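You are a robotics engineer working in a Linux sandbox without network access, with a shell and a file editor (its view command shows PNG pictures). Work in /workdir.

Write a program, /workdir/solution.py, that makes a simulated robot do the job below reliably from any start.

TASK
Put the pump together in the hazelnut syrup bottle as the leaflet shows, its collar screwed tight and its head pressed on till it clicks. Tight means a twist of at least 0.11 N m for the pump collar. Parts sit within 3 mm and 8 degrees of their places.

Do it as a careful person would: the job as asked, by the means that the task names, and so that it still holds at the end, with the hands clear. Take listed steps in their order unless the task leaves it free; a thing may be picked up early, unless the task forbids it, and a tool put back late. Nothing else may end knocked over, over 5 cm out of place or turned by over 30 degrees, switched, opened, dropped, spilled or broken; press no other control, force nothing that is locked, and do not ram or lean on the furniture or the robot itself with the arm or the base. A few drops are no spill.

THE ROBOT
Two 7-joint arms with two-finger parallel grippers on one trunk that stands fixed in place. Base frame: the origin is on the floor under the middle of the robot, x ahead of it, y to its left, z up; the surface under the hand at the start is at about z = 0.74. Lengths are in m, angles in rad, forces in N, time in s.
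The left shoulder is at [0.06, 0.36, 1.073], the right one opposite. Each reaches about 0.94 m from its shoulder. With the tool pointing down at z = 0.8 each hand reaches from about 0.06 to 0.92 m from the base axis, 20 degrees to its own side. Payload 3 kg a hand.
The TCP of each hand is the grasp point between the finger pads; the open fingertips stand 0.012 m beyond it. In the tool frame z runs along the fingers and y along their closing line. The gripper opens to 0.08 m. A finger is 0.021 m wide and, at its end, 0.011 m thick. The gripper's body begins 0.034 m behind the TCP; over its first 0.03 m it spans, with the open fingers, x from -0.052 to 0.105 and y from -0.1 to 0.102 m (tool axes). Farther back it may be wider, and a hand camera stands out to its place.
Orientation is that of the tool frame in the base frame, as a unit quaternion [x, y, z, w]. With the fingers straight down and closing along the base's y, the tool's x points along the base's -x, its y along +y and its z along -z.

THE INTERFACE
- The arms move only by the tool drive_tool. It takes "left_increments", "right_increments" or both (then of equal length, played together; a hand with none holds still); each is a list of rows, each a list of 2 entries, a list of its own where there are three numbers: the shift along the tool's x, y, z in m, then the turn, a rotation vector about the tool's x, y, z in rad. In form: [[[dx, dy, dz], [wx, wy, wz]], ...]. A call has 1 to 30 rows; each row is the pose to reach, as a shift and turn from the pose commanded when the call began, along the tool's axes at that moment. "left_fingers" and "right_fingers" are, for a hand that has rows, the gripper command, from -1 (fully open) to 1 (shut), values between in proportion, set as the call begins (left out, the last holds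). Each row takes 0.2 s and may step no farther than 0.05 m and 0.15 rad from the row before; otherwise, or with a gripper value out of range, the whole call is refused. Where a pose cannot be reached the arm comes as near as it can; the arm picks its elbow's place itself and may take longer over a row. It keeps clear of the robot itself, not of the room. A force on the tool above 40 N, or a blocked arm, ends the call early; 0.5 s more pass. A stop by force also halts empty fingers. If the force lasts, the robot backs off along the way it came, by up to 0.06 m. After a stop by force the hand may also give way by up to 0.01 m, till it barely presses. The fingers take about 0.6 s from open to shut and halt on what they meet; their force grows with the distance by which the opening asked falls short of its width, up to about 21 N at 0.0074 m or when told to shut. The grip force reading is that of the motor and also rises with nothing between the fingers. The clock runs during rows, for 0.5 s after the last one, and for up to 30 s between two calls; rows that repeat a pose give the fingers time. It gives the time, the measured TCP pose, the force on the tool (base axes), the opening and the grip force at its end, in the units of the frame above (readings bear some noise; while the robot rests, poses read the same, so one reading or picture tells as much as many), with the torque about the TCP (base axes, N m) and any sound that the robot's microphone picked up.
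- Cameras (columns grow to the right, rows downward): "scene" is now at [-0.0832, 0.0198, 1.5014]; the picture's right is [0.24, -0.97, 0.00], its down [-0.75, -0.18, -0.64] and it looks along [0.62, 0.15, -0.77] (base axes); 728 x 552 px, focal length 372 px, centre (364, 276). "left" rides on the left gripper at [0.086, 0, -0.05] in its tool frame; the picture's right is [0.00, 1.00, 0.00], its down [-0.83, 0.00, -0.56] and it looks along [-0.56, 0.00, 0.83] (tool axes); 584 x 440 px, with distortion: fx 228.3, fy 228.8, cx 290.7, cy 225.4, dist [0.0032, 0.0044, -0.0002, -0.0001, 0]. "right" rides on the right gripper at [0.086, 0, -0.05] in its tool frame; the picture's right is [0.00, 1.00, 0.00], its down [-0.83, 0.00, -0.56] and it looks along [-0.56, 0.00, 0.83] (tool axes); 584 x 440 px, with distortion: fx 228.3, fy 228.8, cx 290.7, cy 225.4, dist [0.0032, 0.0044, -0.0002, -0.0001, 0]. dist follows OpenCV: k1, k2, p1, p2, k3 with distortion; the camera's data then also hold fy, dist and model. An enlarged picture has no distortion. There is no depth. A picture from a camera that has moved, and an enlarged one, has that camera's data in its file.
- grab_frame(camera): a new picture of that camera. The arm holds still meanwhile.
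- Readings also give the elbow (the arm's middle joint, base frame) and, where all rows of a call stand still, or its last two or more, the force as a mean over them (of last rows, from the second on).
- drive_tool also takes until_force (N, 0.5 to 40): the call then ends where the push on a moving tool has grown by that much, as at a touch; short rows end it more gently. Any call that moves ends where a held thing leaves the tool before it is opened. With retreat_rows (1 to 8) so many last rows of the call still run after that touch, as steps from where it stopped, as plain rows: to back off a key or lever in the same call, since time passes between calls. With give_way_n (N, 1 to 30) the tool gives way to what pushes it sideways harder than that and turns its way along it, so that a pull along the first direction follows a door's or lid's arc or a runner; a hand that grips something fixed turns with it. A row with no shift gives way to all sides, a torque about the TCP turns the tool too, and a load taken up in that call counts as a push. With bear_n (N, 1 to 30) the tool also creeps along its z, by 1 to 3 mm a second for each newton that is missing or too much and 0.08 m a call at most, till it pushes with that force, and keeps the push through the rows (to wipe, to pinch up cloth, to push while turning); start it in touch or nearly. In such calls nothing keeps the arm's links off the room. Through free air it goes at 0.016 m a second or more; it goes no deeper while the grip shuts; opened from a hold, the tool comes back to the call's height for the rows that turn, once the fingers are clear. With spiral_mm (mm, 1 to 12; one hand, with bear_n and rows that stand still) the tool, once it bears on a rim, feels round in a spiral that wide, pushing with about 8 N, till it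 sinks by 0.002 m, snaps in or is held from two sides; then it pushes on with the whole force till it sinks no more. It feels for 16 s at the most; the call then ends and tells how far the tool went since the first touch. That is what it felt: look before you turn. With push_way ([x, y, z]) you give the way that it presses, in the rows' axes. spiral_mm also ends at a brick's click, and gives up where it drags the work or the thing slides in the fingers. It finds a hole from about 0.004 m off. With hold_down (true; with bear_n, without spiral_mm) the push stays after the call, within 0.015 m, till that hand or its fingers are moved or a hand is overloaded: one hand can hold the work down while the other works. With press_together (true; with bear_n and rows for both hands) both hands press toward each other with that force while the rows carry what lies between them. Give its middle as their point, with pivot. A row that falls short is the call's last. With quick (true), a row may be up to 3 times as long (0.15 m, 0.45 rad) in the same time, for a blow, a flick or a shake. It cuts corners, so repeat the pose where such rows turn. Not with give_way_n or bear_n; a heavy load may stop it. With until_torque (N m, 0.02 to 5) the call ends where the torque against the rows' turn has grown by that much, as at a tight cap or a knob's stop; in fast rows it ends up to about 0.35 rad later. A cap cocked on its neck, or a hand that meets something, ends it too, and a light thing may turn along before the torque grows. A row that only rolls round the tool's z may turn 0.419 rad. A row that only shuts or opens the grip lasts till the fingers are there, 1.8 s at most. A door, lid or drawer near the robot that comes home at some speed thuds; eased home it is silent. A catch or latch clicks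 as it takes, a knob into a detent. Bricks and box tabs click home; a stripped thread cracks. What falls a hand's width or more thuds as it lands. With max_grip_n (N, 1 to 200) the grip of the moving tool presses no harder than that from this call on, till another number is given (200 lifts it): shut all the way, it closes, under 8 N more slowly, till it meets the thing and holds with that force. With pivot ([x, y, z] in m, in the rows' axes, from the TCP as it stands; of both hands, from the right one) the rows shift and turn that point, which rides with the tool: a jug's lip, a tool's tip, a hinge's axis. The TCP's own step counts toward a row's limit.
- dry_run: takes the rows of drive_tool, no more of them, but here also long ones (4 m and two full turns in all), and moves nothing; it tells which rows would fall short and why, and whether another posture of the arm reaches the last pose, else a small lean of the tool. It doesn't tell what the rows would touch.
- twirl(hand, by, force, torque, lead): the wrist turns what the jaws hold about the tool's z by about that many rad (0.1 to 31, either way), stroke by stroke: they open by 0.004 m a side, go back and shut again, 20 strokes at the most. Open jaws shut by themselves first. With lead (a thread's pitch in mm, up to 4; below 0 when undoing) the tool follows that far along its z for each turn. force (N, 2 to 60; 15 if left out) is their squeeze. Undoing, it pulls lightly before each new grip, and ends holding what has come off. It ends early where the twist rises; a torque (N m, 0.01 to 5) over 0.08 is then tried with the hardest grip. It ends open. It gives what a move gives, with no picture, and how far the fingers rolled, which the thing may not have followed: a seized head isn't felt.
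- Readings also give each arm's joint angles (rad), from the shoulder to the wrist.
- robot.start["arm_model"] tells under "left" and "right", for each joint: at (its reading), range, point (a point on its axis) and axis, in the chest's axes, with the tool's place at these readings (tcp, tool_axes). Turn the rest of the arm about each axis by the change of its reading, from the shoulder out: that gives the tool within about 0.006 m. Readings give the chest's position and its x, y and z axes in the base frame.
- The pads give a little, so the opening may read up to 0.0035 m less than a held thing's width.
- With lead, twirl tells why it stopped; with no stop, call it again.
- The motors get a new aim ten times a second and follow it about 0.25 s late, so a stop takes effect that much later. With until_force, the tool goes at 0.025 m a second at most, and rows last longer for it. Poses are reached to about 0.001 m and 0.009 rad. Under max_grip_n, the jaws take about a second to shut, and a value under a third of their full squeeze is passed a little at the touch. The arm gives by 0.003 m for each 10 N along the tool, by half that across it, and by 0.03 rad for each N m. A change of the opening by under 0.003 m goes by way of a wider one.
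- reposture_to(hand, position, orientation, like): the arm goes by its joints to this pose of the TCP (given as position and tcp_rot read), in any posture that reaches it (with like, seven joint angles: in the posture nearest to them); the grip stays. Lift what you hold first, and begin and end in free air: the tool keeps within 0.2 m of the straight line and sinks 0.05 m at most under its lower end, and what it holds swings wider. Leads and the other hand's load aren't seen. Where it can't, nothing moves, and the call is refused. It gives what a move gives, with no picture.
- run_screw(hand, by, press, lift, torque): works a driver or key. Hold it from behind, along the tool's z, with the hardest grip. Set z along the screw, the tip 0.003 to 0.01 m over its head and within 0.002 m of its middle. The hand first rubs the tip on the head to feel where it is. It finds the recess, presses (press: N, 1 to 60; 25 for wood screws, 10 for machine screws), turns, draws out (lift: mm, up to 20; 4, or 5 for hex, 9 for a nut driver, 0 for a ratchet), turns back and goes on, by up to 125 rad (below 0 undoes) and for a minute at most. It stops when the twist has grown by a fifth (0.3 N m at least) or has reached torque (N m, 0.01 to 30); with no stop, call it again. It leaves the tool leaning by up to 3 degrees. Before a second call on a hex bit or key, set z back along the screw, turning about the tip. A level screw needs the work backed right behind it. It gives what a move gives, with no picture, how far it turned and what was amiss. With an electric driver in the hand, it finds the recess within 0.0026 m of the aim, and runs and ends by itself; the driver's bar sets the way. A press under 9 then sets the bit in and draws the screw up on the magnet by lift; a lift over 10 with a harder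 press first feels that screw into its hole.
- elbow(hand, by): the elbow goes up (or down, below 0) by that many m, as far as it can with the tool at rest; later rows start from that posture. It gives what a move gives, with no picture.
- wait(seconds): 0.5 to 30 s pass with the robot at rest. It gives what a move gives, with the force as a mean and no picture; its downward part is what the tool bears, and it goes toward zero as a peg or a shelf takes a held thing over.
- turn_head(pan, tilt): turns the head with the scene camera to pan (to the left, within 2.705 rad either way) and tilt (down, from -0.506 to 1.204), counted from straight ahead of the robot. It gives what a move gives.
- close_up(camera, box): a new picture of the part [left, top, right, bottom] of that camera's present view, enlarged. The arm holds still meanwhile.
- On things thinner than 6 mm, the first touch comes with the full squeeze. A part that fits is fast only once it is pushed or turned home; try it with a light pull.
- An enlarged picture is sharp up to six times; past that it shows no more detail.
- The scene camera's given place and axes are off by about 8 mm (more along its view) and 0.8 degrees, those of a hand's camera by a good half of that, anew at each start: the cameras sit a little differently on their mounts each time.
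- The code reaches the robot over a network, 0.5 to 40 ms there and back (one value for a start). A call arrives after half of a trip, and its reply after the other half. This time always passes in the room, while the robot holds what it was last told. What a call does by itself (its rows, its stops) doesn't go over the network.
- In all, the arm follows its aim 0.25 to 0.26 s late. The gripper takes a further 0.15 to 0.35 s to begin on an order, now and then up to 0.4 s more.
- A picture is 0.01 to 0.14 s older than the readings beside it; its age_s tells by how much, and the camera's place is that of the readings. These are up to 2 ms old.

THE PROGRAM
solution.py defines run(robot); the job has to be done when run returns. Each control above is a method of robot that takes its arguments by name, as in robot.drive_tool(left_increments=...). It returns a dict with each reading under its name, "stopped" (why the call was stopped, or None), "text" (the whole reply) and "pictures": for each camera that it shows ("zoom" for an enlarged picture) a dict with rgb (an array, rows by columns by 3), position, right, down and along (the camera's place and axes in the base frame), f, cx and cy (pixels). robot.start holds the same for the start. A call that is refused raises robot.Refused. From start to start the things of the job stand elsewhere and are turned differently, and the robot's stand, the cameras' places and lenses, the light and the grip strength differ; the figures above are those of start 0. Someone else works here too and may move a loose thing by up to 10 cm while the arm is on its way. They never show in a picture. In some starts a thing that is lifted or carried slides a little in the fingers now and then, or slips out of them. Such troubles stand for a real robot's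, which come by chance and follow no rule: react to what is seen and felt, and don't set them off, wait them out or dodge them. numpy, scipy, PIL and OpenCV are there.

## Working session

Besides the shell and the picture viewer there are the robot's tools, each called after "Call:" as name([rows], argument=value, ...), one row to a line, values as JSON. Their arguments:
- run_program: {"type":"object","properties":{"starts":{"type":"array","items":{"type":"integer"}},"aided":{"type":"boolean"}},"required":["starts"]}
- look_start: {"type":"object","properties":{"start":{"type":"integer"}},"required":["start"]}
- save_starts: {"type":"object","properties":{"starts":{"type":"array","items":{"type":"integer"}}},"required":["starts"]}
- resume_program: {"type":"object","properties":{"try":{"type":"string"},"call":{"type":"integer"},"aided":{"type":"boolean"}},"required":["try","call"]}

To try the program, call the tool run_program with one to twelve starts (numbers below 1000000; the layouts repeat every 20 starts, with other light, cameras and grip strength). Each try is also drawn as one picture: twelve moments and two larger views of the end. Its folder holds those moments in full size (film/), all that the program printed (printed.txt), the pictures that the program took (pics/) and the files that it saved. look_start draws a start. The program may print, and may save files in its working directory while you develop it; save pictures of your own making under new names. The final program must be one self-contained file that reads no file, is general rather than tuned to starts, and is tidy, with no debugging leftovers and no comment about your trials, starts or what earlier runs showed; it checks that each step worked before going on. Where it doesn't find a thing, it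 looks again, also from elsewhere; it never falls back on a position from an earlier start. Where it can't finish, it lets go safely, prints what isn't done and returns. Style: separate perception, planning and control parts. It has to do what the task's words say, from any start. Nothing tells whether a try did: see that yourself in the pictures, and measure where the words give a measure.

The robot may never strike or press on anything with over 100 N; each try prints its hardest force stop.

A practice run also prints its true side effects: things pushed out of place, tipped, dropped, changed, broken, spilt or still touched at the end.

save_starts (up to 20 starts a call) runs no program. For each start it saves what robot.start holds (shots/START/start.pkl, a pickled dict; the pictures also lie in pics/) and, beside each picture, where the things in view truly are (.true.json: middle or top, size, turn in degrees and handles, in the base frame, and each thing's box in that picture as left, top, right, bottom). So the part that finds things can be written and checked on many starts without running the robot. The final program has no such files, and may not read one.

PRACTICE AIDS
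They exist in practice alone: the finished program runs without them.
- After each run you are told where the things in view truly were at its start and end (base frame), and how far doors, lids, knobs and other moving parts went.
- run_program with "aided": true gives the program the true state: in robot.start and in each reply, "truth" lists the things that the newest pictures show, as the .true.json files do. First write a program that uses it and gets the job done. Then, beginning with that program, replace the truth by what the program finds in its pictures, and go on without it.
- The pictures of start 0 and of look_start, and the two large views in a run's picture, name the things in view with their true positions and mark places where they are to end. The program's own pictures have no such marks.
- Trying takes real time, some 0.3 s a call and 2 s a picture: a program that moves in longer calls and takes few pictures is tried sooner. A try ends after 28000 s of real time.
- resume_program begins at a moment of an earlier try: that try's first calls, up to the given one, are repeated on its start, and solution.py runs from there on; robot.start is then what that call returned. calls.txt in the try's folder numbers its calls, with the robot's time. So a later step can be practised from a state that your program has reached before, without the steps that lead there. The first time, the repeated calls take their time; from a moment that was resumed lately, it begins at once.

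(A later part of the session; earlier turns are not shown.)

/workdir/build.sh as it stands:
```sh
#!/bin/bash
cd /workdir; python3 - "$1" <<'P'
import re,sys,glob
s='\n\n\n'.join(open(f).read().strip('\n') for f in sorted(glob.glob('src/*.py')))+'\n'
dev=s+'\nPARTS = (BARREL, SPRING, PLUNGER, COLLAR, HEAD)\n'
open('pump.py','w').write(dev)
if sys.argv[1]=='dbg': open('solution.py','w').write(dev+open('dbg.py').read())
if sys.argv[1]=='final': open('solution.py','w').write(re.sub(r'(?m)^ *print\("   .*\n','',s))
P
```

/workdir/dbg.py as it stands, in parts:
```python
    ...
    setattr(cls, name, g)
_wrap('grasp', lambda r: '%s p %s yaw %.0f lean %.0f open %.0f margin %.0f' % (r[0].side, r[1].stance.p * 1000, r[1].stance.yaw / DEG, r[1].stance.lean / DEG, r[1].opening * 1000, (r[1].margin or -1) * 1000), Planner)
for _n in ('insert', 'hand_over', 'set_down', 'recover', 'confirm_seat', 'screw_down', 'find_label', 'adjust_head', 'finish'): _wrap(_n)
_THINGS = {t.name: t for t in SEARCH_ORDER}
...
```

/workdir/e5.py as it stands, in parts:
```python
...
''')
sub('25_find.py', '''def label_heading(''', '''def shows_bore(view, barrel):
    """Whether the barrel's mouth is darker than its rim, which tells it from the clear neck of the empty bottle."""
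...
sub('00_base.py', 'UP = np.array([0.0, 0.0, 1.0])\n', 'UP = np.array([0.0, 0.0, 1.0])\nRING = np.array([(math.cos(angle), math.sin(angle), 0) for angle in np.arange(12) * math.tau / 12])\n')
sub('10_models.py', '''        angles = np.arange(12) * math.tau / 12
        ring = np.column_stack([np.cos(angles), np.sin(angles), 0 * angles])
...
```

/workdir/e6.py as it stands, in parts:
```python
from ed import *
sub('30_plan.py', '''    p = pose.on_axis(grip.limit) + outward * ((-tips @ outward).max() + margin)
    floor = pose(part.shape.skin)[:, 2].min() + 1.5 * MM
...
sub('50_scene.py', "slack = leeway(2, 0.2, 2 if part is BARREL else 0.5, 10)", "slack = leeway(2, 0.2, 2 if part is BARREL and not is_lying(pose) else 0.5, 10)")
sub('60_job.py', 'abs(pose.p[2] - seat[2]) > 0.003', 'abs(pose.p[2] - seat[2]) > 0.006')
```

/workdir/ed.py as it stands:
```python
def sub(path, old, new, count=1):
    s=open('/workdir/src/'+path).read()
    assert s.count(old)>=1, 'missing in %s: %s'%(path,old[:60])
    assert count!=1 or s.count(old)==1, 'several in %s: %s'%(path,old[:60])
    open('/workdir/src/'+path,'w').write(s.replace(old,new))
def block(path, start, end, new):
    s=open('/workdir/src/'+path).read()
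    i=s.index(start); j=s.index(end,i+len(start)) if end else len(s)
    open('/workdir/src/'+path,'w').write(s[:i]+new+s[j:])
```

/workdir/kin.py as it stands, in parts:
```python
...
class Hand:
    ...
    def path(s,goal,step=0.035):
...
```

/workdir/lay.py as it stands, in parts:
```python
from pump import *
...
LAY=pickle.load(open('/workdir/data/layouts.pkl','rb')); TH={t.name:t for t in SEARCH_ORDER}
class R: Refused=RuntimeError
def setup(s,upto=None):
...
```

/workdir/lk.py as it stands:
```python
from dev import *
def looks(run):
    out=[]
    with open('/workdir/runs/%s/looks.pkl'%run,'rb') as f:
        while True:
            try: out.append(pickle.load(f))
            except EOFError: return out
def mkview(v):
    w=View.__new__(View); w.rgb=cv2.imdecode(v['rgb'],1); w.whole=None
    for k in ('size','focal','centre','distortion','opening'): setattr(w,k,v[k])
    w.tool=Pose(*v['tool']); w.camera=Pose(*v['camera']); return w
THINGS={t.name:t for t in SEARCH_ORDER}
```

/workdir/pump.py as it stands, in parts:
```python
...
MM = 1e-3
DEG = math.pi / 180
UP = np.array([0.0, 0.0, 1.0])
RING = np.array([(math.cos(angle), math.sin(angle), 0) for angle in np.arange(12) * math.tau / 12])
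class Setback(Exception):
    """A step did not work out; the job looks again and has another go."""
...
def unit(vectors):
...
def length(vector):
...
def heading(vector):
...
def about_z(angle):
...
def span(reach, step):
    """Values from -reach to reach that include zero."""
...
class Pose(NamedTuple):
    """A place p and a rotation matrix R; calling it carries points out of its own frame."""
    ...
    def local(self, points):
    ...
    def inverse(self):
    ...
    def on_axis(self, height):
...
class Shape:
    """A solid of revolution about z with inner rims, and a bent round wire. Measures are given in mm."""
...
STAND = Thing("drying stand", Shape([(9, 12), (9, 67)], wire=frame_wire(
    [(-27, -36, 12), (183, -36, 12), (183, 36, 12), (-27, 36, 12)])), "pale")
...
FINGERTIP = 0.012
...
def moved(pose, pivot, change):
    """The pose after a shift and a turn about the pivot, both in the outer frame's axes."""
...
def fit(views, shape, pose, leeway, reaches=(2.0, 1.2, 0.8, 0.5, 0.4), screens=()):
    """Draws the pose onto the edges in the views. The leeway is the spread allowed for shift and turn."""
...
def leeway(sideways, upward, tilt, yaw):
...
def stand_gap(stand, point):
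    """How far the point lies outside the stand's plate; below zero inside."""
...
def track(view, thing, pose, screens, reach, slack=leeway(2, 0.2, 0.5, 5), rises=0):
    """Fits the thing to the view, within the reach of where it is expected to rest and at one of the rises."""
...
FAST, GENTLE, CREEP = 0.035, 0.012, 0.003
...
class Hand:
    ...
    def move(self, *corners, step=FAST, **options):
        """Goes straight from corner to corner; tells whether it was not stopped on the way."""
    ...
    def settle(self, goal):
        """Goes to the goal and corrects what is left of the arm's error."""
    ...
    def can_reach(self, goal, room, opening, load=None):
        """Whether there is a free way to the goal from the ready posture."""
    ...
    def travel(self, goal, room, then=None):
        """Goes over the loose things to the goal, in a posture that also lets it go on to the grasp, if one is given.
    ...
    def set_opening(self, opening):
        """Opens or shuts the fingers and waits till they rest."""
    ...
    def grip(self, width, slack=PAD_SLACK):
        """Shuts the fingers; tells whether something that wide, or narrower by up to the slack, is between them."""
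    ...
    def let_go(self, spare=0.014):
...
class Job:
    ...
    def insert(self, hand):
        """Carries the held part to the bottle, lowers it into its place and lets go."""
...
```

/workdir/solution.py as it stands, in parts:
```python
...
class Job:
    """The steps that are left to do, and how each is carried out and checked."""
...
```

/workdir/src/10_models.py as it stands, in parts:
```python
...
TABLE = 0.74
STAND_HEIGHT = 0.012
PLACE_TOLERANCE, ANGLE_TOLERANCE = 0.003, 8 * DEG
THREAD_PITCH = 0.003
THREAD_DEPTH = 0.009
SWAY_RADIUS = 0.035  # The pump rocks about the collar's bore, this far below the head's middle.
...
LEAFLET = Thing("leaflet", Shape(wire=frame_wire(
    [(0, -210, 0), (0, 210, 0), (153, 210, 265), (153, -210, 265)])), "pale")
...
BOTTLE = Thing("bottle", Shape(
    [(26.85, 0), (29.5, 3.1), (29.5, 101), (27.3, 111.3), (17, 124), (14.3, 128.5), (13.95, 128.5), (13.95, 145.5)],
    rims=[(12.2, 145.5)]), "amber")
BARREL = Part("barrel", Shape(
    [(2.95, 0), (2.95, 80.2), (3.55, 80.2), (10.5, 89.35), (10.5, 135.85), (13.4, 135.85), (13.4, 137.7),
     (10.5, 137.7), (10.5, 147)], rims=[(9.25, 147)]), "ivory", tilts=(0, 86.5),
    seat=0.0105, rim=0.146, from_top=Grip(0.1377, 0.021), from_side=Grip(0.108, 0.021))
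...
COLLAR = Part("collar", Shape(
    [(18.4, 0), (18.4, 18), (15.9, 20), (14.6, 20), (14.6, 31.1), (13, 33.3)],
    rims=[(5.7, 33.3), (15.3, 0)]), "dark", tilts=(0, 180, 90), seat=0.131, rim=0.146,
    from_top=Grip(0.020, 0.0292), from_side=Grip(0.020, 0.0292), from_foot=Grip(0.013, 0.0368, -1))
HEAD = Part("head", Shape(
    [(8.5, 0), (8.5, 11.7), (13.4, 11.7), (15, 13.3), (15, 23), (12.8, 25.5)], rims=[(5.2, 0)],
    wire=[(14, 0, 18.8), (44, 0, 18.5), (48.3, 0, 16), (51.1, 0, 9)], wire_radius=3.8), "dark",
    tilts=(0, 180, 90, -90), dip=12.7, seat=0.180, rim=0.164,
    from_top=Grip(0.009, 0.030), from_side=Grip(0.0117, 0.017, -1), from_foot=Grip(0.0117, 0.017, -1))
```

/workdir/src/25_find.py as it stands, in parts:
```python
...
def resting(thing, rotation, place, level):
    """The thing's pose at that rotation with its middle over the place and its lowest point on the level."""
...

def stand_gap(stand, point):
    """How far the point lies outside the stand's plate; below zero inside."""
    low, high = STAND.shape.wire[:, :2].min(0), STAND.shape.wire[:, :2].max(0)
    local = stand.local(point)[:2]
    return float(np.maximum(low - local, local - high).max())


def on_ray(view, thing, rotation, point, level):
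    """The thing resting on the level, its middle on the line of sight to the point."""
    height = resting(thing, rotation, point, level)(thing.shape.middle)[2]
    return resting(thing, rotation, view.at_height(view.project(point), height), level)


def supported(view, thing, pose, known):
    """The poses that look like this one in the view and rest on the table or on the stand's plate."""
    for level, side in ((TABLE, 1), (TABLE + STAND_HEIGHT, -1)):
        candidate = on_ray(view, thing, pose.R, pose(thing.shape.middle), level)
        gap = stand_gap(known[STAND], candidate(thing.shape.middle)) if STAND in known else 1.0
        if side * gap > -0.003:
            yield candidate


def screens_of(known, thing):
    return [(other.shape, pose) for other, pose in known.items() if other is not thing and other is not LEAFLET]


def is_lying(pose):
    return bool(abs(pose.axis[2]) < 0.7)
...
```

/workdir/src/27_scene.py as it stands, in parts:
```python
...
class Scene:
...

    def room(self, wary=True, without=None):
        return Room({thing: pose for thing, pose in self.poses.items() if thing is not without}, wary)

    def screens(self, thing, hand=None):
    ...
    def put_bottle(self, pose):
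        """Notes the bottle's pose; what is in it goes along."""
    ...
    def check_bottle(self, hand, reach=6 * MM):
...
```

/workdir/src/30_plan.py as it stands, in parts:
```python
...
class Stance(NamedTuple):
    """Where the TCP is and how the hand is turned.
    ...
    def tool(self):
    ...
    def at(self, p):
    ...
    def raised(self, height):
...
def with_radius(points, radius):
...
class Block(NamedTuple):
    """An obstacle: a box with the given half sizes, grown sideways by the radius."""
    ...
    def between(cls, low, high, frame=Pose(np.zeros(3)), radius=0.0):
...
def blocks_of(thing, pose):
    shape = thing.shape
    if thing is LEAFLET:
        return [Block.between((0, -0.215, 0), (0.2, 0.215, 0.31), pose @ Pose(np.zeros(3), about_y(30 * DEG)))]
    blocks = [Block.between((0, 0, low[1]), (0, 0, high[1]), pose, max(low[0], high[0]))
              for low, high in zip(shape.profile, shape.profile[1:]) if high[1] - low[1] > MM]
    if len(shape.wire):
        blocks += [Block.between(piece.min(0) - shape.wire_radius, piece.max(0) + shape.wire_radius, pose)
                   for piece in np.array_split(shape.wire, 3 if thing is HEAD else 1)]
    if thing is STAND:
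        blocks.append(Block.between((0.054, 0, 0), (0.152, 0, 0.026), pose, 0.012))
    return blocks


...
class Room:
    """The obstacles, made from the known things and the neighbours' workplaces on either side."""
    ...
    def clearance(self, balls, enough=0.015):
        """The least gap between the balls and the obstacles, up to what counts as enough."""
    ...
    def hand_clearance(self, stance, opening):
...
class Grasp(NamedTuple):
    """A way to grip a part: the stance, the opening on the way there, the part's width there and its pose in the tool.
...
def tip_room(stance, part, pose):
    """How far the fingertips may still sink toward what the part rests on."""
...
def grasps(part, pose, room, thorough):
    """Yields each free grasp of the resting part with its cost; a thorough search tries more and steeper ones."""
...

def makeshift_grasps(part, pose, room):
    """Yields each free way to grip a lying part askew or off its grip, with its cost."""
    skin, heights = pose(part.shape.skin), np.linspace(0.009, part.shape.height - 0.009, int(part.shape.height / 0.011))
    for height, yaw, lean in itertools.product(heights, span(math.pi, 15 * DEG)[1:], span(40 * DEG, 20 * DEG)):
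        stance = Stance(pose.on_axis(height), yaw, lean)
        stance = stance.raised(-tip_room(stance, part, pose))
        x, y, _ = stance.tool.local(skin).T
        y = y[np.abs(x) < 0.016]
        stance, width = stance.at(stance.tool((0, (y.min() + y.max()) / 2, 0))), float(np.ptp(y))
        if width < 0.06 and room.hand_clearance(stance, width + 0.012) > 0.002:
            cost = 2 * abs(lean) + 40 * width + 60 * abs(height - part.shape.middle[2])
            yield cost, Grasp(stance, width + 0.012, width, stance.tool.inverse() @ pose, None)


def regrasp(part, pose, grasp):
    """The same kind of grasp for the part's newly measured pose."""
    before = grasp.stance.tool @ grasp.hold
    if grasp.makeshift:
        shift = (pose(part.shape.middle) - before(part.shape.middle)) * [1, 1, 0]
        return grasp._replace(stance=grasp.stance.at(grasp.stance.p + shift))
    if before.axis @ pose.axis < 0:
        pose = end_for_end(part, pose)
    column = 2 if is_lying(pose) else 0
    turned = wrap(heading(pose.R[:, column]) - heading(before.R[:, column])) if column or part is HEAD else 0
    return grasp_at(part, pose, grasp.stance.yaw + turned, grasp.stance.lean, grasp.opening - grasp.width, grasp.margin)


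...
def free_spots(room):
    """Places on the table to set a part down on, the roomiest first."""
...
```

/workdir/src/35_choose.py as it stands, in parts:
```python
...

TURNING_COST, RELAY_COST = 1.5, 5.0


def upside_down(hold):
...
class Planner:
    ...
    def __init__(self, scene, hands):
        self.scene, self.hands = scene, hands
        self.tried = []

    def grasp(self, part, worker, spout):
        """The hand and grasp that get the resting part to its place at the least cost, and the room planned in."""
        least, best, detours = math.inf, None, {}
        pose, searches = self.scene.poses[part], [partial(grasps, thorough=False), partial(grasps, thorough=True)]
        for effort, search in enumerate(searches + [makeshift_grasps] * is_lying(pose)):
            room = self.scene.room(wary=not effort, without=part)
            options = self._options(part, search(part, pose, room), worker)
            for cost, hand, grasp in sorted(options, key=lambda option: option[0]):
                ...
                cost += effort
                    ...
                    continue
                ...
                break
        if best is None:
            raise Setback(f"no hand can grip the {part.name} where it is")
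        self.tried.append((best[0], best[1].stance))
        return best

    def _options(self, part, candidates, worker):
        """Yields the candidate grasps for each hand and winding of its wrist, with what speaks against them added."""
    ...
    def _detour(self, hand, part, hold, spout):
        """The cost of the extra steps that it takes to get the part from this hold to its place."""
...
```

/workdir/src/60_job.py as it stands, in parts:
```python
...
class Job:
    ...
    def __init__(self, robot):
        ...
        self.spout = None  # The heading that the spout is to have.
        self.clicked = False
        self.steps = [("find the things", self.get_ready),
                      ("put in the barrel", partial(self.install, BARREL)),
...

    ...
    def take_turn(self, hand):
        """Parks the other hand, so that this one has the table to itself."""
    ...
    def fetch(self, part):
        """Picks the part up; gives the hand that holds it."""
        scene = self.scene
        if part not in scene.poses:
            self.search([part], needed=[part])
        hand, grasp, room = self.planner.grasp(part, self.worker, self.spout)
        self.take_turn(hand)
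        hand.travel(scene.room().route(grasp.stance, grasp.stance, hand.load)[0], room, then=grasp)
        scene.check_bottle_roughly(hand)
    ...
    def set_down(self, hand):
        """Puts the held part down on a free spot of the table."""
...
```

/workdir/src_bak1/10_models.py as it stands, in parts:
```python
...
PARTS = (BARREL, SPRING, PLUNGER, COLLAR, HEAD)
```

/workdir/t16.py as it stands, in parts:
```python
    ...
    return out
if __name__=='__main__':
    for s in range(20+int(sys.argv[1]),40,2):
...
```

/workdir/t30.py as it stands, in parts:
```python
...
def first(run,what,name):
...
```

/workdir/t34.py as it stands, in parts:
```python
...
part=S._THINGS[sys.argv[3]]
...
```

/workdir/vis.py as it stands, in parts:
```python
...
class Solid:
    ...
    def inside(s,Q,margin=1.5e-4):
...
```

```bash
cd /workdir && cat > t35.py <<'E'
from lk import *
import glob
res=[]
for run in ['034_start101','031_start68','031_start73','031_start63','031_start70']:
    for kind,n,v,args,truth in looks(run):
        if kind=='track' and args[0]=='drying stand' and n<40:
            view=mkview(v); m=track(view,STAND,Pose(*args[1]),[],8*MM)
            if m.support<0.8 or m.visible<0.9: continue
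            row=[]
            for x,r,h,rims in ((53,4.7,25,()),(103,12,20,(9,)),(155,4.7,22,())):
                best=None
                for rr in r+np.array([-0.6,-0.3,0,0.3,0.6]):
                  for hh in h+np.array([-3,-2,-1,0,1,2,3]):
                    sh=Shape([(rr,12),(rr,hh)],rims=[(q,hh) for q in rims])
                    f=fit([view],sh,m.pose@Pose(np.array([x*MM,0,0])),leeway(3,0.05,0.05,1),(3,2,1.2,0.8,0.5))
                    if best is None or f.support>best[0]: best=(f.support,rr,hh,*(m.pose.local(f.pose.p)*1000)[:2])
                row+=list(best)
            print(run,n,np.round(row,1))
E
python3 t35.py; python3 - <<'E'
import sys; sys.path.insert(0,'/workdir')
from lay import *
for s in range(20,40):
    P={k:Pose(*p) for k,p in LAY[s][0].items()}
    c={k:(p((0.078,0,0)) if k=='drying stand' else p(TH[k].shape.middle) if k!='leaflet' else p.p) for k,p in P.items()}
    b=c['bottle']; parts=['spring','plunger','collar','head']
    dm=min(length((c[a]-c[e])[:2]) for a in parts for e in parts if a<e)
    print(s,'leaf',c['leaflet'][:2],round(heading(P['leaflet'].R[:,0])/DEG),'bottle',b[:2],'stand',c['drying stand'][:2],round(heading(P['drying stand'].R[:,0])/DEG),'dpart %.3f dbot %.3f gapstand %.3f botgap %.3f'%(dm,min(length((c[a]-b)[:2]) for a in parts),min([g for g in (stand_gap(P['drying stand'],c[a]) for a in parts) if g>0]),stand_gap(P['drying stand'],b)),'x %.2f %.2f y %.2f %.2f'%(min(c[a][0] for a in parts),max(c[a][0] for a in parts),min(c[a][1] for a in parts),max(c[a][1] for a in parts)),'toleaf %.3f'%min(-P['leaflet'].local(c[a])[0] for a in parts+['bottle','barrel']))
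E
```

```text
034_start101 25 [  0.6   5.3  28.   51.1   0.1   0.5  11.4  17.  101.6   1.3   0.7   4.1  22.  153.    2.3]
034_start101 26 [  0.8   5.   25.   49.    0.5   0.5  11.4  22.  101.8  -0.8   0.6   4.4  22.  157.9  -0.1]
031_start68 25 [  0.9   5.3  24.   50.2   1.9   0.4  12.6  17.  101.2   1.1   0.6   4.4  21.  151.    1.3]
031_start68 26 [  0.9   5.3  25.   48.8   1.5   0.5  12.6  23.  104.1  -2.2   0.7   5.   19.  155.8  -2.7]
031_start73 25 [  1.    5.3  25.   50.6   1.4   0.6  12.3  19.  100.9   1.2   0.6   4.4  19.  153.1   1.9]
031_start73 26 [  0.8   5.3  23.   49.1   1.3   0.4  11.4  17.  102.    1.7   0.5   4.1  22.  150.9   1.4]
031_start63 25 [  0.5   4.1  26.   52.7   0.    0.4  11.4  17.  102.1  -0.9   0.4   4.7  19.  154.1   0.3]
031_start63 26 [  0.6   4.1  27.   50.1   0.9   0.4  11.4  17.  100.4   0.1   0.6   4.7  20.  156.7  -3.6]
031_start70 25 [  0.8   5.3  23.   50.7   1.2   0.8  12.3  19.  100.9   1.3   0.8   5.3  19.  151.5   1.3]
031_start70 26 [  0.6   4.7  26.   49.7   1.3   0.5  12.6  18.  100.9   1.    0.6   5.3  19.  157.8  -0.1]
20 leaf [0.76  0.015] -2 bottle [ 0.44  -0.026] stand [0.597 0.233] -70 dpart 0.110 dbot 0.078 gapstand 0.083 botgap 0.200 x 0.44 0.71 y -0.03 0.27 toleaf 0.058
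21 leaf [ 0.7   -0.035] 0 bottle [ 0.318 -0.104] stand [0.364 0.102] -88 dpart 0.205 dbot 0.077 gapstand 0.037 botgap 0.099 x 0.29 0.54 y -0.14 0.17 toleaf 0.161
22 leaf [0.75  0.026] 6 bottle [ 0.58  -0.184] stand [0.644 0.129] -91 dpart 0.082 dbot 0.086 gapstand 0.036 botgap 0.209 x 0.53 0.69 y -0.10 0.27 toleaf 0.034
23 leaf [ 0.635 -0.16 ] -2 bottle [ 0.504 -0.141] stand [0.435 0.051] -101 dpart 0.106 dbot 0.123 gapstand 0.042 botgap 0.070 x 0.33 0.54 y -0.14 0.09 toleaf 0.098
24 leaf [ 0.715 -0.065] -2 bottle [ 0.455 -0.155] stand [0.53 0.03] -90 dpart 0.122 dbot 0.135 gapstand 0.011 botgap 0.080 x 0.33 0.60 y -0.10 0.04 toleaf 0.116
25 leaf [ 0.77  -0.049] 8 bottle [0.487 0.125] stand [0.593 0.14 ] -91 dpart 0.133 dbot 0.087 gapstand 0.032 botgap 0.070 x 0.44 0.66 y -0.03 0.21 toleaf 0.077
26 leaf [ 0.68 -0.03] 0 bottle [ 0.391 -0.079] stand [ 0.57  -0.042] -101 dpart 0.103 dbot 0.111 gapstand 0.036 botgap 0.133 x 0.30 0.48 y -0.15 0.20 toleaf 0.095
27 leaf [ 0.78  -0.144] 8 bottle [ 0.5   -0.182] stand [ 0.587 -0.001] -57 dpart 0.059 dbot 0.196 gapstand 0.049 botgap 0.136 x 0.40 0.65 y -0.04 0.10 toleaf 0.116
28 leaf [ 0.725 -0.074] 4 bottle [ 0.531 -0.113] stand [0.577 0.075] -98 dpart 0.093 dbot 0.217 gapstand 0.056 botgap 0.088 x 0.40 0.62 y 0.07 0.25 toleaf 0.079
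29 leaf [0.735 0.074] -4 bottle [ 0.524 -0.117] stand [0.6   0.051] -83 dpart 0.140 dbot 0.128 gapstand 0.017 botgap 0.060 x 0.54 0.67 y -0.11 0.26 toleaf 0.071
30 leaf [ 0.68  -0.055] -2 bottle [ 0.304 -0.064] stand [0.534 0.089] -68 dpart 0.068 dbot 0.095 gapstand 0.127 botgap 0.235 x 0.27 0.45 y -0.14 0.13 toleaf 0.182
31 leaf [ 0.655 -0.033] 10 bottle [ 0.409 -0.203] stand [ 0.467 -0.039] -76 dpart 0.073 dbot 0.110 gapstand 0.013 botgap 0.060 x 0.37 0.56 y -0.15 0.11 toleaf 0.105
32 leaf [ 0.73  -0.041] -6 bottle [ 0.495 -0.206] stand [ 0.631 -0.086] -79 dpart 0.074 dbot 0.177 gapstand 0.061 botgap 0.120 x 0.37 0.61 y -0.09 0.15 toleaf 0.117
33 leaf [0.695 0.02 ] -2 bottle [ 0.375 -0.004] stand [0.489 0.016] -88 dpart 0.052 dbot 0.169 gapstand 0.065 botgap 0.079 x 0.40 0.62 y -0.19 0.18 toleaf 0.071
34 leaf [ 0.75  -0.171] -4 bottle [ 0.456 -0.218] stand [ 0.548 -0.12 ] -93 dpart 0.040 dbot 0.069 gapstand 0.029 botgap 0.051 x 0.45 0.65 y -0.18 0.09 toleaf 0.101
35 leaf [ 0.775 -0.096] -4 bottle [ 0.533 -0.1  ] stand [0.658 0.032] -73 dpart 0.084 dbot 0.117 gapstand 0.095 botgap 0.122 x 0.40 0.69 y -0.05 0.20 toleaf 0.088
36 leaf [ 0.77  -0.066] -8 bottle [ 0.446 -0.13 ] stand [ 0.585 -0.01 ] -82 dpart 0.106 dbot 0.106 gapstand 0.018 botgap 0.118 x 0.41 0.64 y -0.04 0.17 toleaf 0.138
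37 leaf [0.815 0.12 ] 0 bottle [ 0.493 -0.122] stand [0.657 0.046] -79 dpart 0.133 dbot 0.076 gapstand 0.009 botgap 0.157 x 0.48 0.69 y -0.07 0.12 toleaf 0.127
38 leaf [ 0.72  -0.018] 10 bottle [ 0.61 -0.26] stand [ 0.581 -0.048] -59 dpart 0.093 dbot 0.128 gapstand 0.092 botgap 0.092 x 0.38 0.48 y -0.27 0.03 toleaf 0.150
39 leaf [ 0.68  -0.038] 14 bottle [ 0.4   -0.096] stand [0.47  0.141] -92 dpart 0.049 dbot 0.153 gapstand 0.085 botgap 0.134 x 0.49 0.60 y -0.05 0.23 toleaf 0.009
```

```bash
cd /workdir && python3 - <<'E'
from ed import *
sub('10_models.py','''STAND_HEIGHT = 0.012
''','''STAND_HEIGHT = 0.012
STAND_PEGS = ((0.050, 0.006, 0.026), (0.102, 0.0125, 0.020), (0.154, 0.006, 0.022))  # Place, radius and height.
NECK_HEIGHT, NECK_WIDTH = 0.141, 0.029
''')
sub('30_plan.py','''        blocks.append(Block.between((0.054, 0, 0), (0.152, 0, 0.026), pose, 0.012))
''','''        blocks += [Block.between((x, 0, 0), (x, 0, height), pose, radius) for x, radius, height in STAND_PEGS]
''')
block('25_find.py','def stand_gap(','def on_ray(','''def stand_gap(stand, points):
    """How far the points lie outside the stand's plate; below zero inside."""
    low, high = STAND.shape.wire[:, :2].min(0), STAND.shape.wire[:, :2].max(0)
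    local = stand.local(points)[..., :2]
    return np.maximum(low - local, local - high).max(-1)


def propped(thing, pose, stand):
    """The lying thing, tipped and raised the way that it comes to rest across the stand's edge or pegs."""
    pivot, across, rests = pose(thing.shape.middle), unit(np.cross(UP, pose.axis)), []
    for angle in span(24 * DEG, DEG):
        tipped = moved(pose, pivot, np.r_[0, 0, 0, angle * across])
        points = tipped(thing.shape.skin)
        x, y, _ = stand.local(points).T
        pegs = [height * (np.hypot(x - place, y) < radius) for place, radius, height in STAND_PEGS]
        lift = (TABLE + np.max([STAND_HEIGHT * (stand_gap(stand, points) < 0), *pegs], 0) - points[:, 2]).max()
        rests.append((lift, Pose(tipped.p + lift * UP, tipped.R)))
    return min(rests, key=lambda rest: rest[0])[1]


''')
block('25_find.py','def supported(','def screens_of(','''def supported(view, thing, pose, known):
    """The poses that look like this one in the view and rest on the table, on the stand's plate or across its edge."""
    for level, side in ((TABLE, 1), (TABLE + STAND_HEIGHT, -1)):
        candidate = on_ray(view, thing, pose.R, pose(thing.shape.middle), level)
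        gap = stand_gap(known[STAND], candidate(thing.shape.middle)) if STAND in known else 1.0
        if side * gap > -0.003:
            yield candidate
            if STAND in known and is_lying(pose):
                rest = propped(thing, candidate, known[STAND])
                if abs(rest.tilt - candidate.tilt) > 3 * DEG:
                    yield on_ray(view, thing, rest.R, pose(thing.shape.middle), rest(thing.shape.skin)[:, 2].min())


''')
block('30_plan.py','def makeshift_grasps(','def regrasp(','''def makeshift_grasps(part, pose, room):
    """Yields each free way to grip a lying part askew or off its grip, with its cost."""
    skin, heights = pose(part.shape.skin), np.linspace(0.009, part.shape.height - 0.009, int(part.shape.height / 0.011))
    for height, yaw, lean in itertools.product(heights, span(math.pi, 15 * DEG)[1:], span(40 * DEG, 20 * DEG)):
        x, y, _ = Stance(pose.on_axis(height), yaw, lean).tool.local(skin).T
        y = y[np.abs(x) < 0.016]
        middle, width = pose.on_axis(height) + about_z(yaw)[:, 1] * (y.min() + y.max()) / 2, float(np.ptp(y))
        for rise in (0, 0.004, 0.008) if width < 0.06 else ():
            stance = Stance(middle + rise * UP, yaw, lean)
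            stance = stance.raised(max(0, -tip_room(stance, part, pose)))
            gap = room.hand_clearance(stance, width + 0.011)
            if gap > 0:
                cost = 2 * abs(lean) + 40 * width + 30 * abs(height - part.shape.middle[2])
                cost += 100 * rise + 400 * max(0, 0.005 - gap)
                yield cost, Grasp(stance, width + 0.011, width, stance.tool.inverse() @ pose, None)
            if gap > 0.003 or gap < -0.009:
                break


''')
sub('27_scene.py','''    def room(self, wary=True, without=None):
        return Room({thing: pose for thing, pose in self.poses.items() if thing is not without}, wary)
''','''    def room(self, wary=True, without=()):
        return Room({thing: pose for thing, pose in self.poses.items() if thing not in without}, wary)

    def distance(self, part, place):
        """How near the part comes to the upright line through the place."""
        return np.linalg.norm((self.poses[part](part.shape.skin) - place)[:, :2], axis=1).min()
''')
sub('35_choose.py','without=part)','without=[part])')
sub('60_job.py','without=part)','without=[part])')
sub('35_choose.py','''TURNING_COST, RELAY_COST = 1.5, 5.0
''','''TURNING_COST, RELAY_COST = 1.5, 5.0
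BOTTLE_LEEWAY = 0.04  # How far from its place the bottle may be stood.
''')
sub('35_choose.py','''        self.tried = []
''','''        self.tried = []
''')
sub('35_choose.py','''        """The hand and grasp that get the resting part to its place at the least cost, and the room planned in."""''',
'''        """The hand and grasp that get the resting part to its place at least cost, and the room planned in; or None."""''')
sub('35_choose.py','''        if best is None:
            raise Setback(f"no hand can grip the {part.name} where it is")
        self.tried.append((best[0], best[1].stance))
        return best
''','''        if best:
            self.tried.append((best[0], best[1].stance))
        return best

    def obstacles(self, part):
        """The movable things that keep the hands from the part, the nearest first."""
        scene, pose = self.scene, self.scene.poses[part]
        loose = [thing for thing in scene.poses if thing not in (part, LEAFLET, STAND, *scene.fitted)]
        loose.sort(key=lambda thing: scene.distance(part, scene.poses[thing](thing.shape.middle)))
        for thing in loose:
            room = scene.room(wary=False, without=[part, thing] + scene.fitted * (thing is BOTTLE))
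            options = itertools.chain(grasps(part, pose, room, True), makeshift_grasps(part, pose, room))
            if any(hand.can_reach(grasp.stance, room, grasp.opening)
                   for _, hand, grasp in self._options(part, options, self.hands[0])):
                yield thing

    def bottle_move(self, part, shifted):
        """A hand, its stance on the bottle's neck and a shift away from the part, given the shifts so far; or None."""
        scene, bottle = self.scene, self.scene.poses[BOTTLE]
        around, room = scene.room(without=[BOTTLE, *scene.fitted]), scene.room()
        shifts = [shift for shift in BOTTLE_LEEWAY * RING - shifted
                  if around.clearance(with_radius(bottle(BOTTLE.shape.skin) + shift + MM * UP, 0)) > 0.005]
        shift = max(shifts, key=lambda shift: scene.distance(part, bottle.p + shift), default=np.zeros(3))
        if scene.distance(part, bottle.p + shift) < scene.distance(part, bottle.p) + 0.01:
            return None
        height = COLLAR.seat + COLLAR.from_top.limit + FINGERTIP + MM if COLLAR in scene.fitted else NECK_HEIGHT
        for lean, yaw, hand in itertools.product((0, -75 * DEG), sorted(span(math.pi, 30 * DEG), key=abs), self.hands):
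            stance = Stance(bottle.p + height * UP, yaw, lean)
            if all(hand.can_reach(stance.at(stance.p + way), place, NECK_WIDTH + 0.02)
                   for way, place in ((0, room), (shift, around))):
                return hand, stance, shift
        return None
''')
sub('35_choose.py','''        for effort, search in enumerate(searches + [makeshift_grasps] * is_lying(pose)):''','''        for effort, search in enumerate([*searches, makeshift_grasps]):''')
sub('30_plan.py','''    """Yields each free way to grip a lying part askew or off its grip, with its cost."""
''','''    """Yields each free way to grip a lying part askew or off its grip, with its cost."""
    if not is_lying(pose):
        return
''')
sub('60_job.py','''        self.clicked = False
''','''        self.shifted = np.zeros(3)  # How far the bottle has been moved out of the way.
        self.clicked = False
''')
sub('60_job.py','''        hand, grasp, room = self.planner.grasp(part, self.worker, self.spout)
        self.take_turn(hand)
''','''        plan = self.planner.grasp(part, self.worker, self.spout)
        if plan is None:
            self.make_room(part)
            raise Setback(f"the {part.name} was out of the fingers' reach")
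        return self.pick_up(part, *plan)

    def make_room(self, part):
        """Moves a thing that keeps the hands from the part."""
        for thing in self.planner.obstacles(part):
            if thing is BOTTLE:
                if plan := self.planner.bottle_move(part, self.shifted):
                    return self.shift_bottle(*plan)
            elif plan := self.planner.grasp(thing, self.worker, self.spout):
                return self.set_down(self.pick_up(thing, *plan))

    def shift_bottle(self, hand, stance, shift):
        """Lifts the bottle a little by its neck and stands it down again after the shift."""
        scene = self.scene
        self.take_turn(hand)
        hand.travel(stance.raised(0.07), scene.room())
        hand.set_opening(NECK_WIDTH + 0.02)
        scene.check_bottle(hand)
        stance = stance.at([*scene.poses[BOTTLE].p[:2], stance.p[2]])
        hand.go(stance.raised(0.07), stance, step=GENTLE, until_force=4)
        hand.settle(stance)
        if hand.grip(NECK_WIDTH):
            goal = stance.at(stance.p + shift)
            hand.go(stance.raised(0.015), goal.raised(0.015), step=CREEP)
            hand.move(goal.raised(-0.001), step=0.0015, until_force=6)
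            scene.put_bottle(Pose(goal.p))
            self.shifted += shift
        hand.let_go()

    def pick_up(self, part, hand, grasp, room):
        """Measures the part from close by, grips it and lifts it; gives the hand."""
        scene = self.scene
        self.take_turn(hand)
''')
sub('60_job.py','''        """Picks the part up; gives the hand that holds it."""
        scene = self.scene
        if part not in scene.poses:''','''        """Finds the part and picks it up; gives the hand that holds it."""
        if part not in self.scene.poses:''')
E
sed -i "s/_wrap('grasp', lambda r: '%s p/_wrap('grasp', lambda r: r and '%s p/; s/'adjust_head', 'finish')/'adjust_head', 'finish', 'make_room', 'shift_bottle')/" dbg.py
./build.sh dbg; sed -i 's/without=part/without=[part]/' t34.py; python3 t34.py 031_start68 102 barrel | tail -16
cat > t32.py <<'E'
from lay import *
rng=np.random.default_rng(int(sys.argv[1])); N=int(sys.argv[2])
def attempt(job,part,spout):
    sc=job.scene; log=[]
    for go in range(4):
        plan=job.planner.grasp(part,job.worker,spout if part is HEAD else None)
        if plan:
            h,g,room=plan
            return ' '.join(log+['makeshift w%.0f'%(g.width*1000) if g.makeshift else 'ok +%.1f'%job.planner._detour(h,part,g.hold,spout)])
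        for thing in job.planner.obstacles(part):
            if thing is BOTTLE:
                if p:=job.planner.bottle_move(part,job.shifted):
                    sc.put_bottle(Pose(sc.poses[BOTTLE].p+p[2])); job.shifted+=p[2]; log.append('SHIFT l%.0f'%(p[1].lean/DEG)); break
            elif job.planner.grasp(thing,job.worker,spout):
                sc.poses[thing]=resting(thing,sc.poses[thing].R,free_spots(sc.room(without=[thing]))[0],TABLE); log.append('MOVE '+thing.name); break
        else: break
    pose=sc.poses[part]
    near=sorted((sc.distance(part,q(t.shape.middle)),t.name) for t,q in sc.poses.items() if t is not part and t not in sc.fitted)[:2]
    return ' '.join(log)+' NONE '+str([(round(float(x),3),n) for x,n in near])+' standgap %.3f leaf %.3f'%(stand_gap(sc.poses[STAND],pose(part.shape.middle)),-sc.poses[LEAFLET].local(pose(part.shape.middle))[0])
if __name__=='__main__':
  for it in range(N):
    s=int(rng.integers(20,40)); part=PARTS[it%5]; job,spout=setup(s,part); sc=job.scene
    tilt=part.tilts[int(rng.integers(len(part.tilts)))] if part is not BARREL else 86.5
    a,b=sc.poses[part].p,sc.poses[BOTTLE].p
    for _ in range(500):
        p=a+(b-a)*rng.uniform(0,1)+np.r_[rng.normal(0,0.035,2),0]
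        pose=resting(part,about_z(rng.uniform(-3.14,3.14))@part.rest(tilt),p,TABLE+STAND_HEIGHT*(stand_gap(sc.poses[STAND],p)<0))
        if is_lying(pose): pose=propped(part,pose,sc.poses[STAND])
        pts=pose(part.shape.skin); pts[:,2]+=0.002
        if sc.room(False,[part]).clearance(with_radius(pts,0))>0.0005: break
    else: continue
    sc.poses[part]=pose; t0=time.time()
    d=length((pose(part.shape.middle)-b)[:2])
    print(it,s,part.name,round(pose.tilt/DEG),'d %.3f'%d,attempt(job,part,spout),'%.0fs'%(time.time()-t0),flush=True)
E
(timeout 560 python3 t32.py 1 60 > o1.txt 2>&1 &  timeout 560 python3 t32.py 2 60 > o2.txt 2>&1; wait); cat o1.txt o2.txt | wc -l; cat o1.txt o2.txt | grep -v ' ok +0.0 [0-9]*s' | cut -c1-170;  cat o1.txt o2.txt | grep 'SHIFT\|MOVE' | grep 'ok +0.0'
```

```text
makeshift 317
   2.21 [550.18 -16.21 771.58] -119.99999999999999 0.0 [True, False]
   2.38 [547.69 -26.42 772.22] -105.0 0.0 [True, False]
   2.55 [547.69 -26.42 768.22] -105.0 0.0 [True, False]
   2.56 [554.79  -8.62 770.94] -135.0 0.0 [True, False]
   2.62 [549.35 -15.79 771.58] -105.0 0.0 [True, False]
   2.74 [549.35 -15.79 767.58] -105.0 0.0 [True, False]
   2.9 [548.32 -26.4  768.22] -90.0 0.0 [True, False]
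   2.95 [557.71   0.92 770.3 ] -135.0 0.0 [True, False]
   2.95 [557.71   0.92 770.3 ] 45.0 0.0 [True, True]
   3.03 [552.52  -5.9  770.94] -119.99999999999999 0.0 [True, False]
grip at [547.01 -29.84 764.42]
  [102 t=0 real=13] grasp ['barrel', 'left', '']
     -> left p [550.18 -16.21 771.58] yaw -120 lean 0 open 43 margin -1000
Stance(p=array([ 0.55, -0.02,  0.77]), yaw=np.float64(-2.0943951023931953), lean=np.float64(0.0), roll=0.0)
17.129658222198486
120
2 20 plunger 94 d 0.055 SHIFT l0 makeshift w41 15s
5 23 barrel 86 d 0.049 makeshift w55 9s
7 21 plunger 94 d 0.292 ok +5.0 11s
10 39 barrel 86 d 0.165 makeshift w14 17s
11 39 spring 90 d 0.053 SHIFT l0 makeshift w37 11s
12 36 plunger 94 d 0.056 SHIFT l0 makeshift w27 17s
25 24 barrel 100 d 0.123 makeshift w27 18s
26 39 spring 90 d 0.244 makeshift w34 7s
28 20 collar 90 d 0.077 makeshift w37 4s
30 29 barrel 86 d 0.343 makeshift w34 10s
35 37 barrel 86 d 0.258 makeshift w32 12s
36 30 spring 90 d 0.049 SHIFT l0 makeshift w38 12s
44 29 head 114 d 0.116 ok +5.0 41s
45 26 barrel 86 d 0.120 makeshift w56 15s
50 30 barrel 86 d 0.275 makeshift w15 15s
54 25 head 66 d 0.052 SHIFT l0 makeshift w33 6s
55 36 barrel 86 d 0.159 makeshift w34 15s
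0 36 barrel 92 d 0.096 makeshift w37 11s
1 25 spring 90 d 0.101 makeshift w35 6s
3 27 collar 90 d 0.201 makeshift w43 9s
6 28 spring 90 d 0.045 SHIFT l0 makeshift w37 11s
7 35 plunger 94 d 0.119 makeshift w39 8s
10 27 barrel 86 d 0.093 makeshift w27 15s
17 39 plunger 94 d 0.093 makeshift w22 5s
22 35 plunger 94 d 0.046 SHIFT l0 makeshift w24 17s
25 25 barrel 104 d 0.066 makeshift w8 19s
27 27 plunger 94 d 0.123 makeshift w25 9s
30 28 barrel 82 d 0.138 makeshift w27 17s
32 34 plunger 94 d 0.070 makeshift w22 4s
40 36 barrel 86 d 0.046 SHIFT l0 makeshift w43 20s
43 23 collar 90 d 0.111 makeshift w39 5s
45 36 barrel 86 d 0.185 makeshift w6 16s
48 28 collar 90 d 0.129 makeshift w42 9s
49 36 head 66 d 0.078 makeshift w33 3s
50 30 barrel 86 d 0.140 makeshift w31 13s
52 22 plunger 94 d 0.081 makeshift w28 6s
55 28 barrel 78 d 0.183 makeshift w8 16s
56 39 spring 90 d 0.086 makeshift w36 4s
6 31 spring 90 d 0.049 SHIFT l0 ok +0.0 7s
18 37 collar 0 d 0.058 SHIFT l-75 ok +0.0 18s
21 34 spring 0 d 0.047 SHIFT l0 ok +0.0 17s
22 24 plunger 0 d 0.040 SHIFT l0 ok +0.0 8s
23 39 collar 180 d 0.053 SHIFT l-75 ok +0.0 8s
14 21 head 66 d 0.054 SHIFT l0 ok +0.0 3s
16 20 spring 0 d 0.052 SHIFT l0 ok +0.0 15s
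19 35 head 66 d 0.058 SHIFT l0 ok +0.0 3s
54 24 head 180 d 0.049 SHIFT l0 ok +0.0 7s
58 20 collar 180 d 0.055 SHIFT l-75 ok +0.0 7s
```

```bash
cd /workdir && python3 - <<'E'
from ed import *
sub('30_plan.py','cost = 2 * abs(lean) + 40 * width + 30 * abs(height - part.shape.middle[2])','cost = 2 * abs(lean) + 60 * width + 15 * abs(height - part.shape.middle[2])')
E
cat > crowd.py <<'E'

# ---- practice only: stand the bottle right next to the nearest part ----
_CROWD = [None, False]
_fetch = Job.fetch
def _crowded(self, part):
    sc = self.scene; b = sc.poses[BOTTLE].p
    if _CROWD[0] is None: _CROWD[0] = min(PARTS[1:], key=lambda p: sc.distance(p, b) if p in sc.poses else 9)
    if part is _CROWD[0] and not _CROWD[1]:
        _CROWD[1] = True
        way = unit((sc.poses[part](part.shape.middle) - b) * [1, 1, 0]); d = 0
        while sc.distance(part, b + d * way) > 0.034: d += 0.001
        hand, stance, _ = self.planner.bottle_move(part, np.zeros(3))
        print('CROWD', part.name, d)
        self.shift_bottle(hand, stance, d * way); self.shifted = np.zeros(3)
        raise Setback('PRACTICE CROWD')
    return _fetch(self, part)
Job.fetch = _crowded
E
cat mkdrop.sh; ./mkdrop.sh "['barrel']" 1; cat crowd.py >> solution.py; cat summ.py | head -40; cat fails.sh
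```

```text
#!/bin/bash
cd /workdir; ./build.sh dbg; cat drop.py >> solution.py; echo "_CHOICE = $1; _COUNT = $2" >> solution.py
import sys,glob,re
for d in sorted(glob.glob('runs/%s_*'%sys.argv[1])):
    L=open(d+'/printed.txt').read().split('\n'); print('==',d)
    for l in L:
        if re.search(r'Could not|While|Not done|put together|Traceback|Error|reposture|lined|hand_over|set_down|adjust_head|rim \[',l) or 'heard' in l and 'snap' not in l or 'stopped:' in l and not re.search('as was asked|amount asked',l): print('  ',l.strip()[:150])
        m=re.search(r'hold (\w+) su (\S+) vi \S+ moved \[(.*?)\] pitch (\S+)',l)
        if m and (max(abs(float(x)) for x in m.group(3).split())>2.5 or float(m.group(2))<0.5 or abs(float(m.group(4)))>4): print('  ',l.strip()[:150])
#!/bin/bash
cd /workdir; for d in runs/$1_*; do echo == $d; grep -E 'Could not|While|Not done|put together|Traceback|Error|set_down|hand_over' $d/printed.txt | cut -c1-125 | sed 's/Could not //; s/, screw the.*//' | uniq -c | sed 's/^ *//'; done
```

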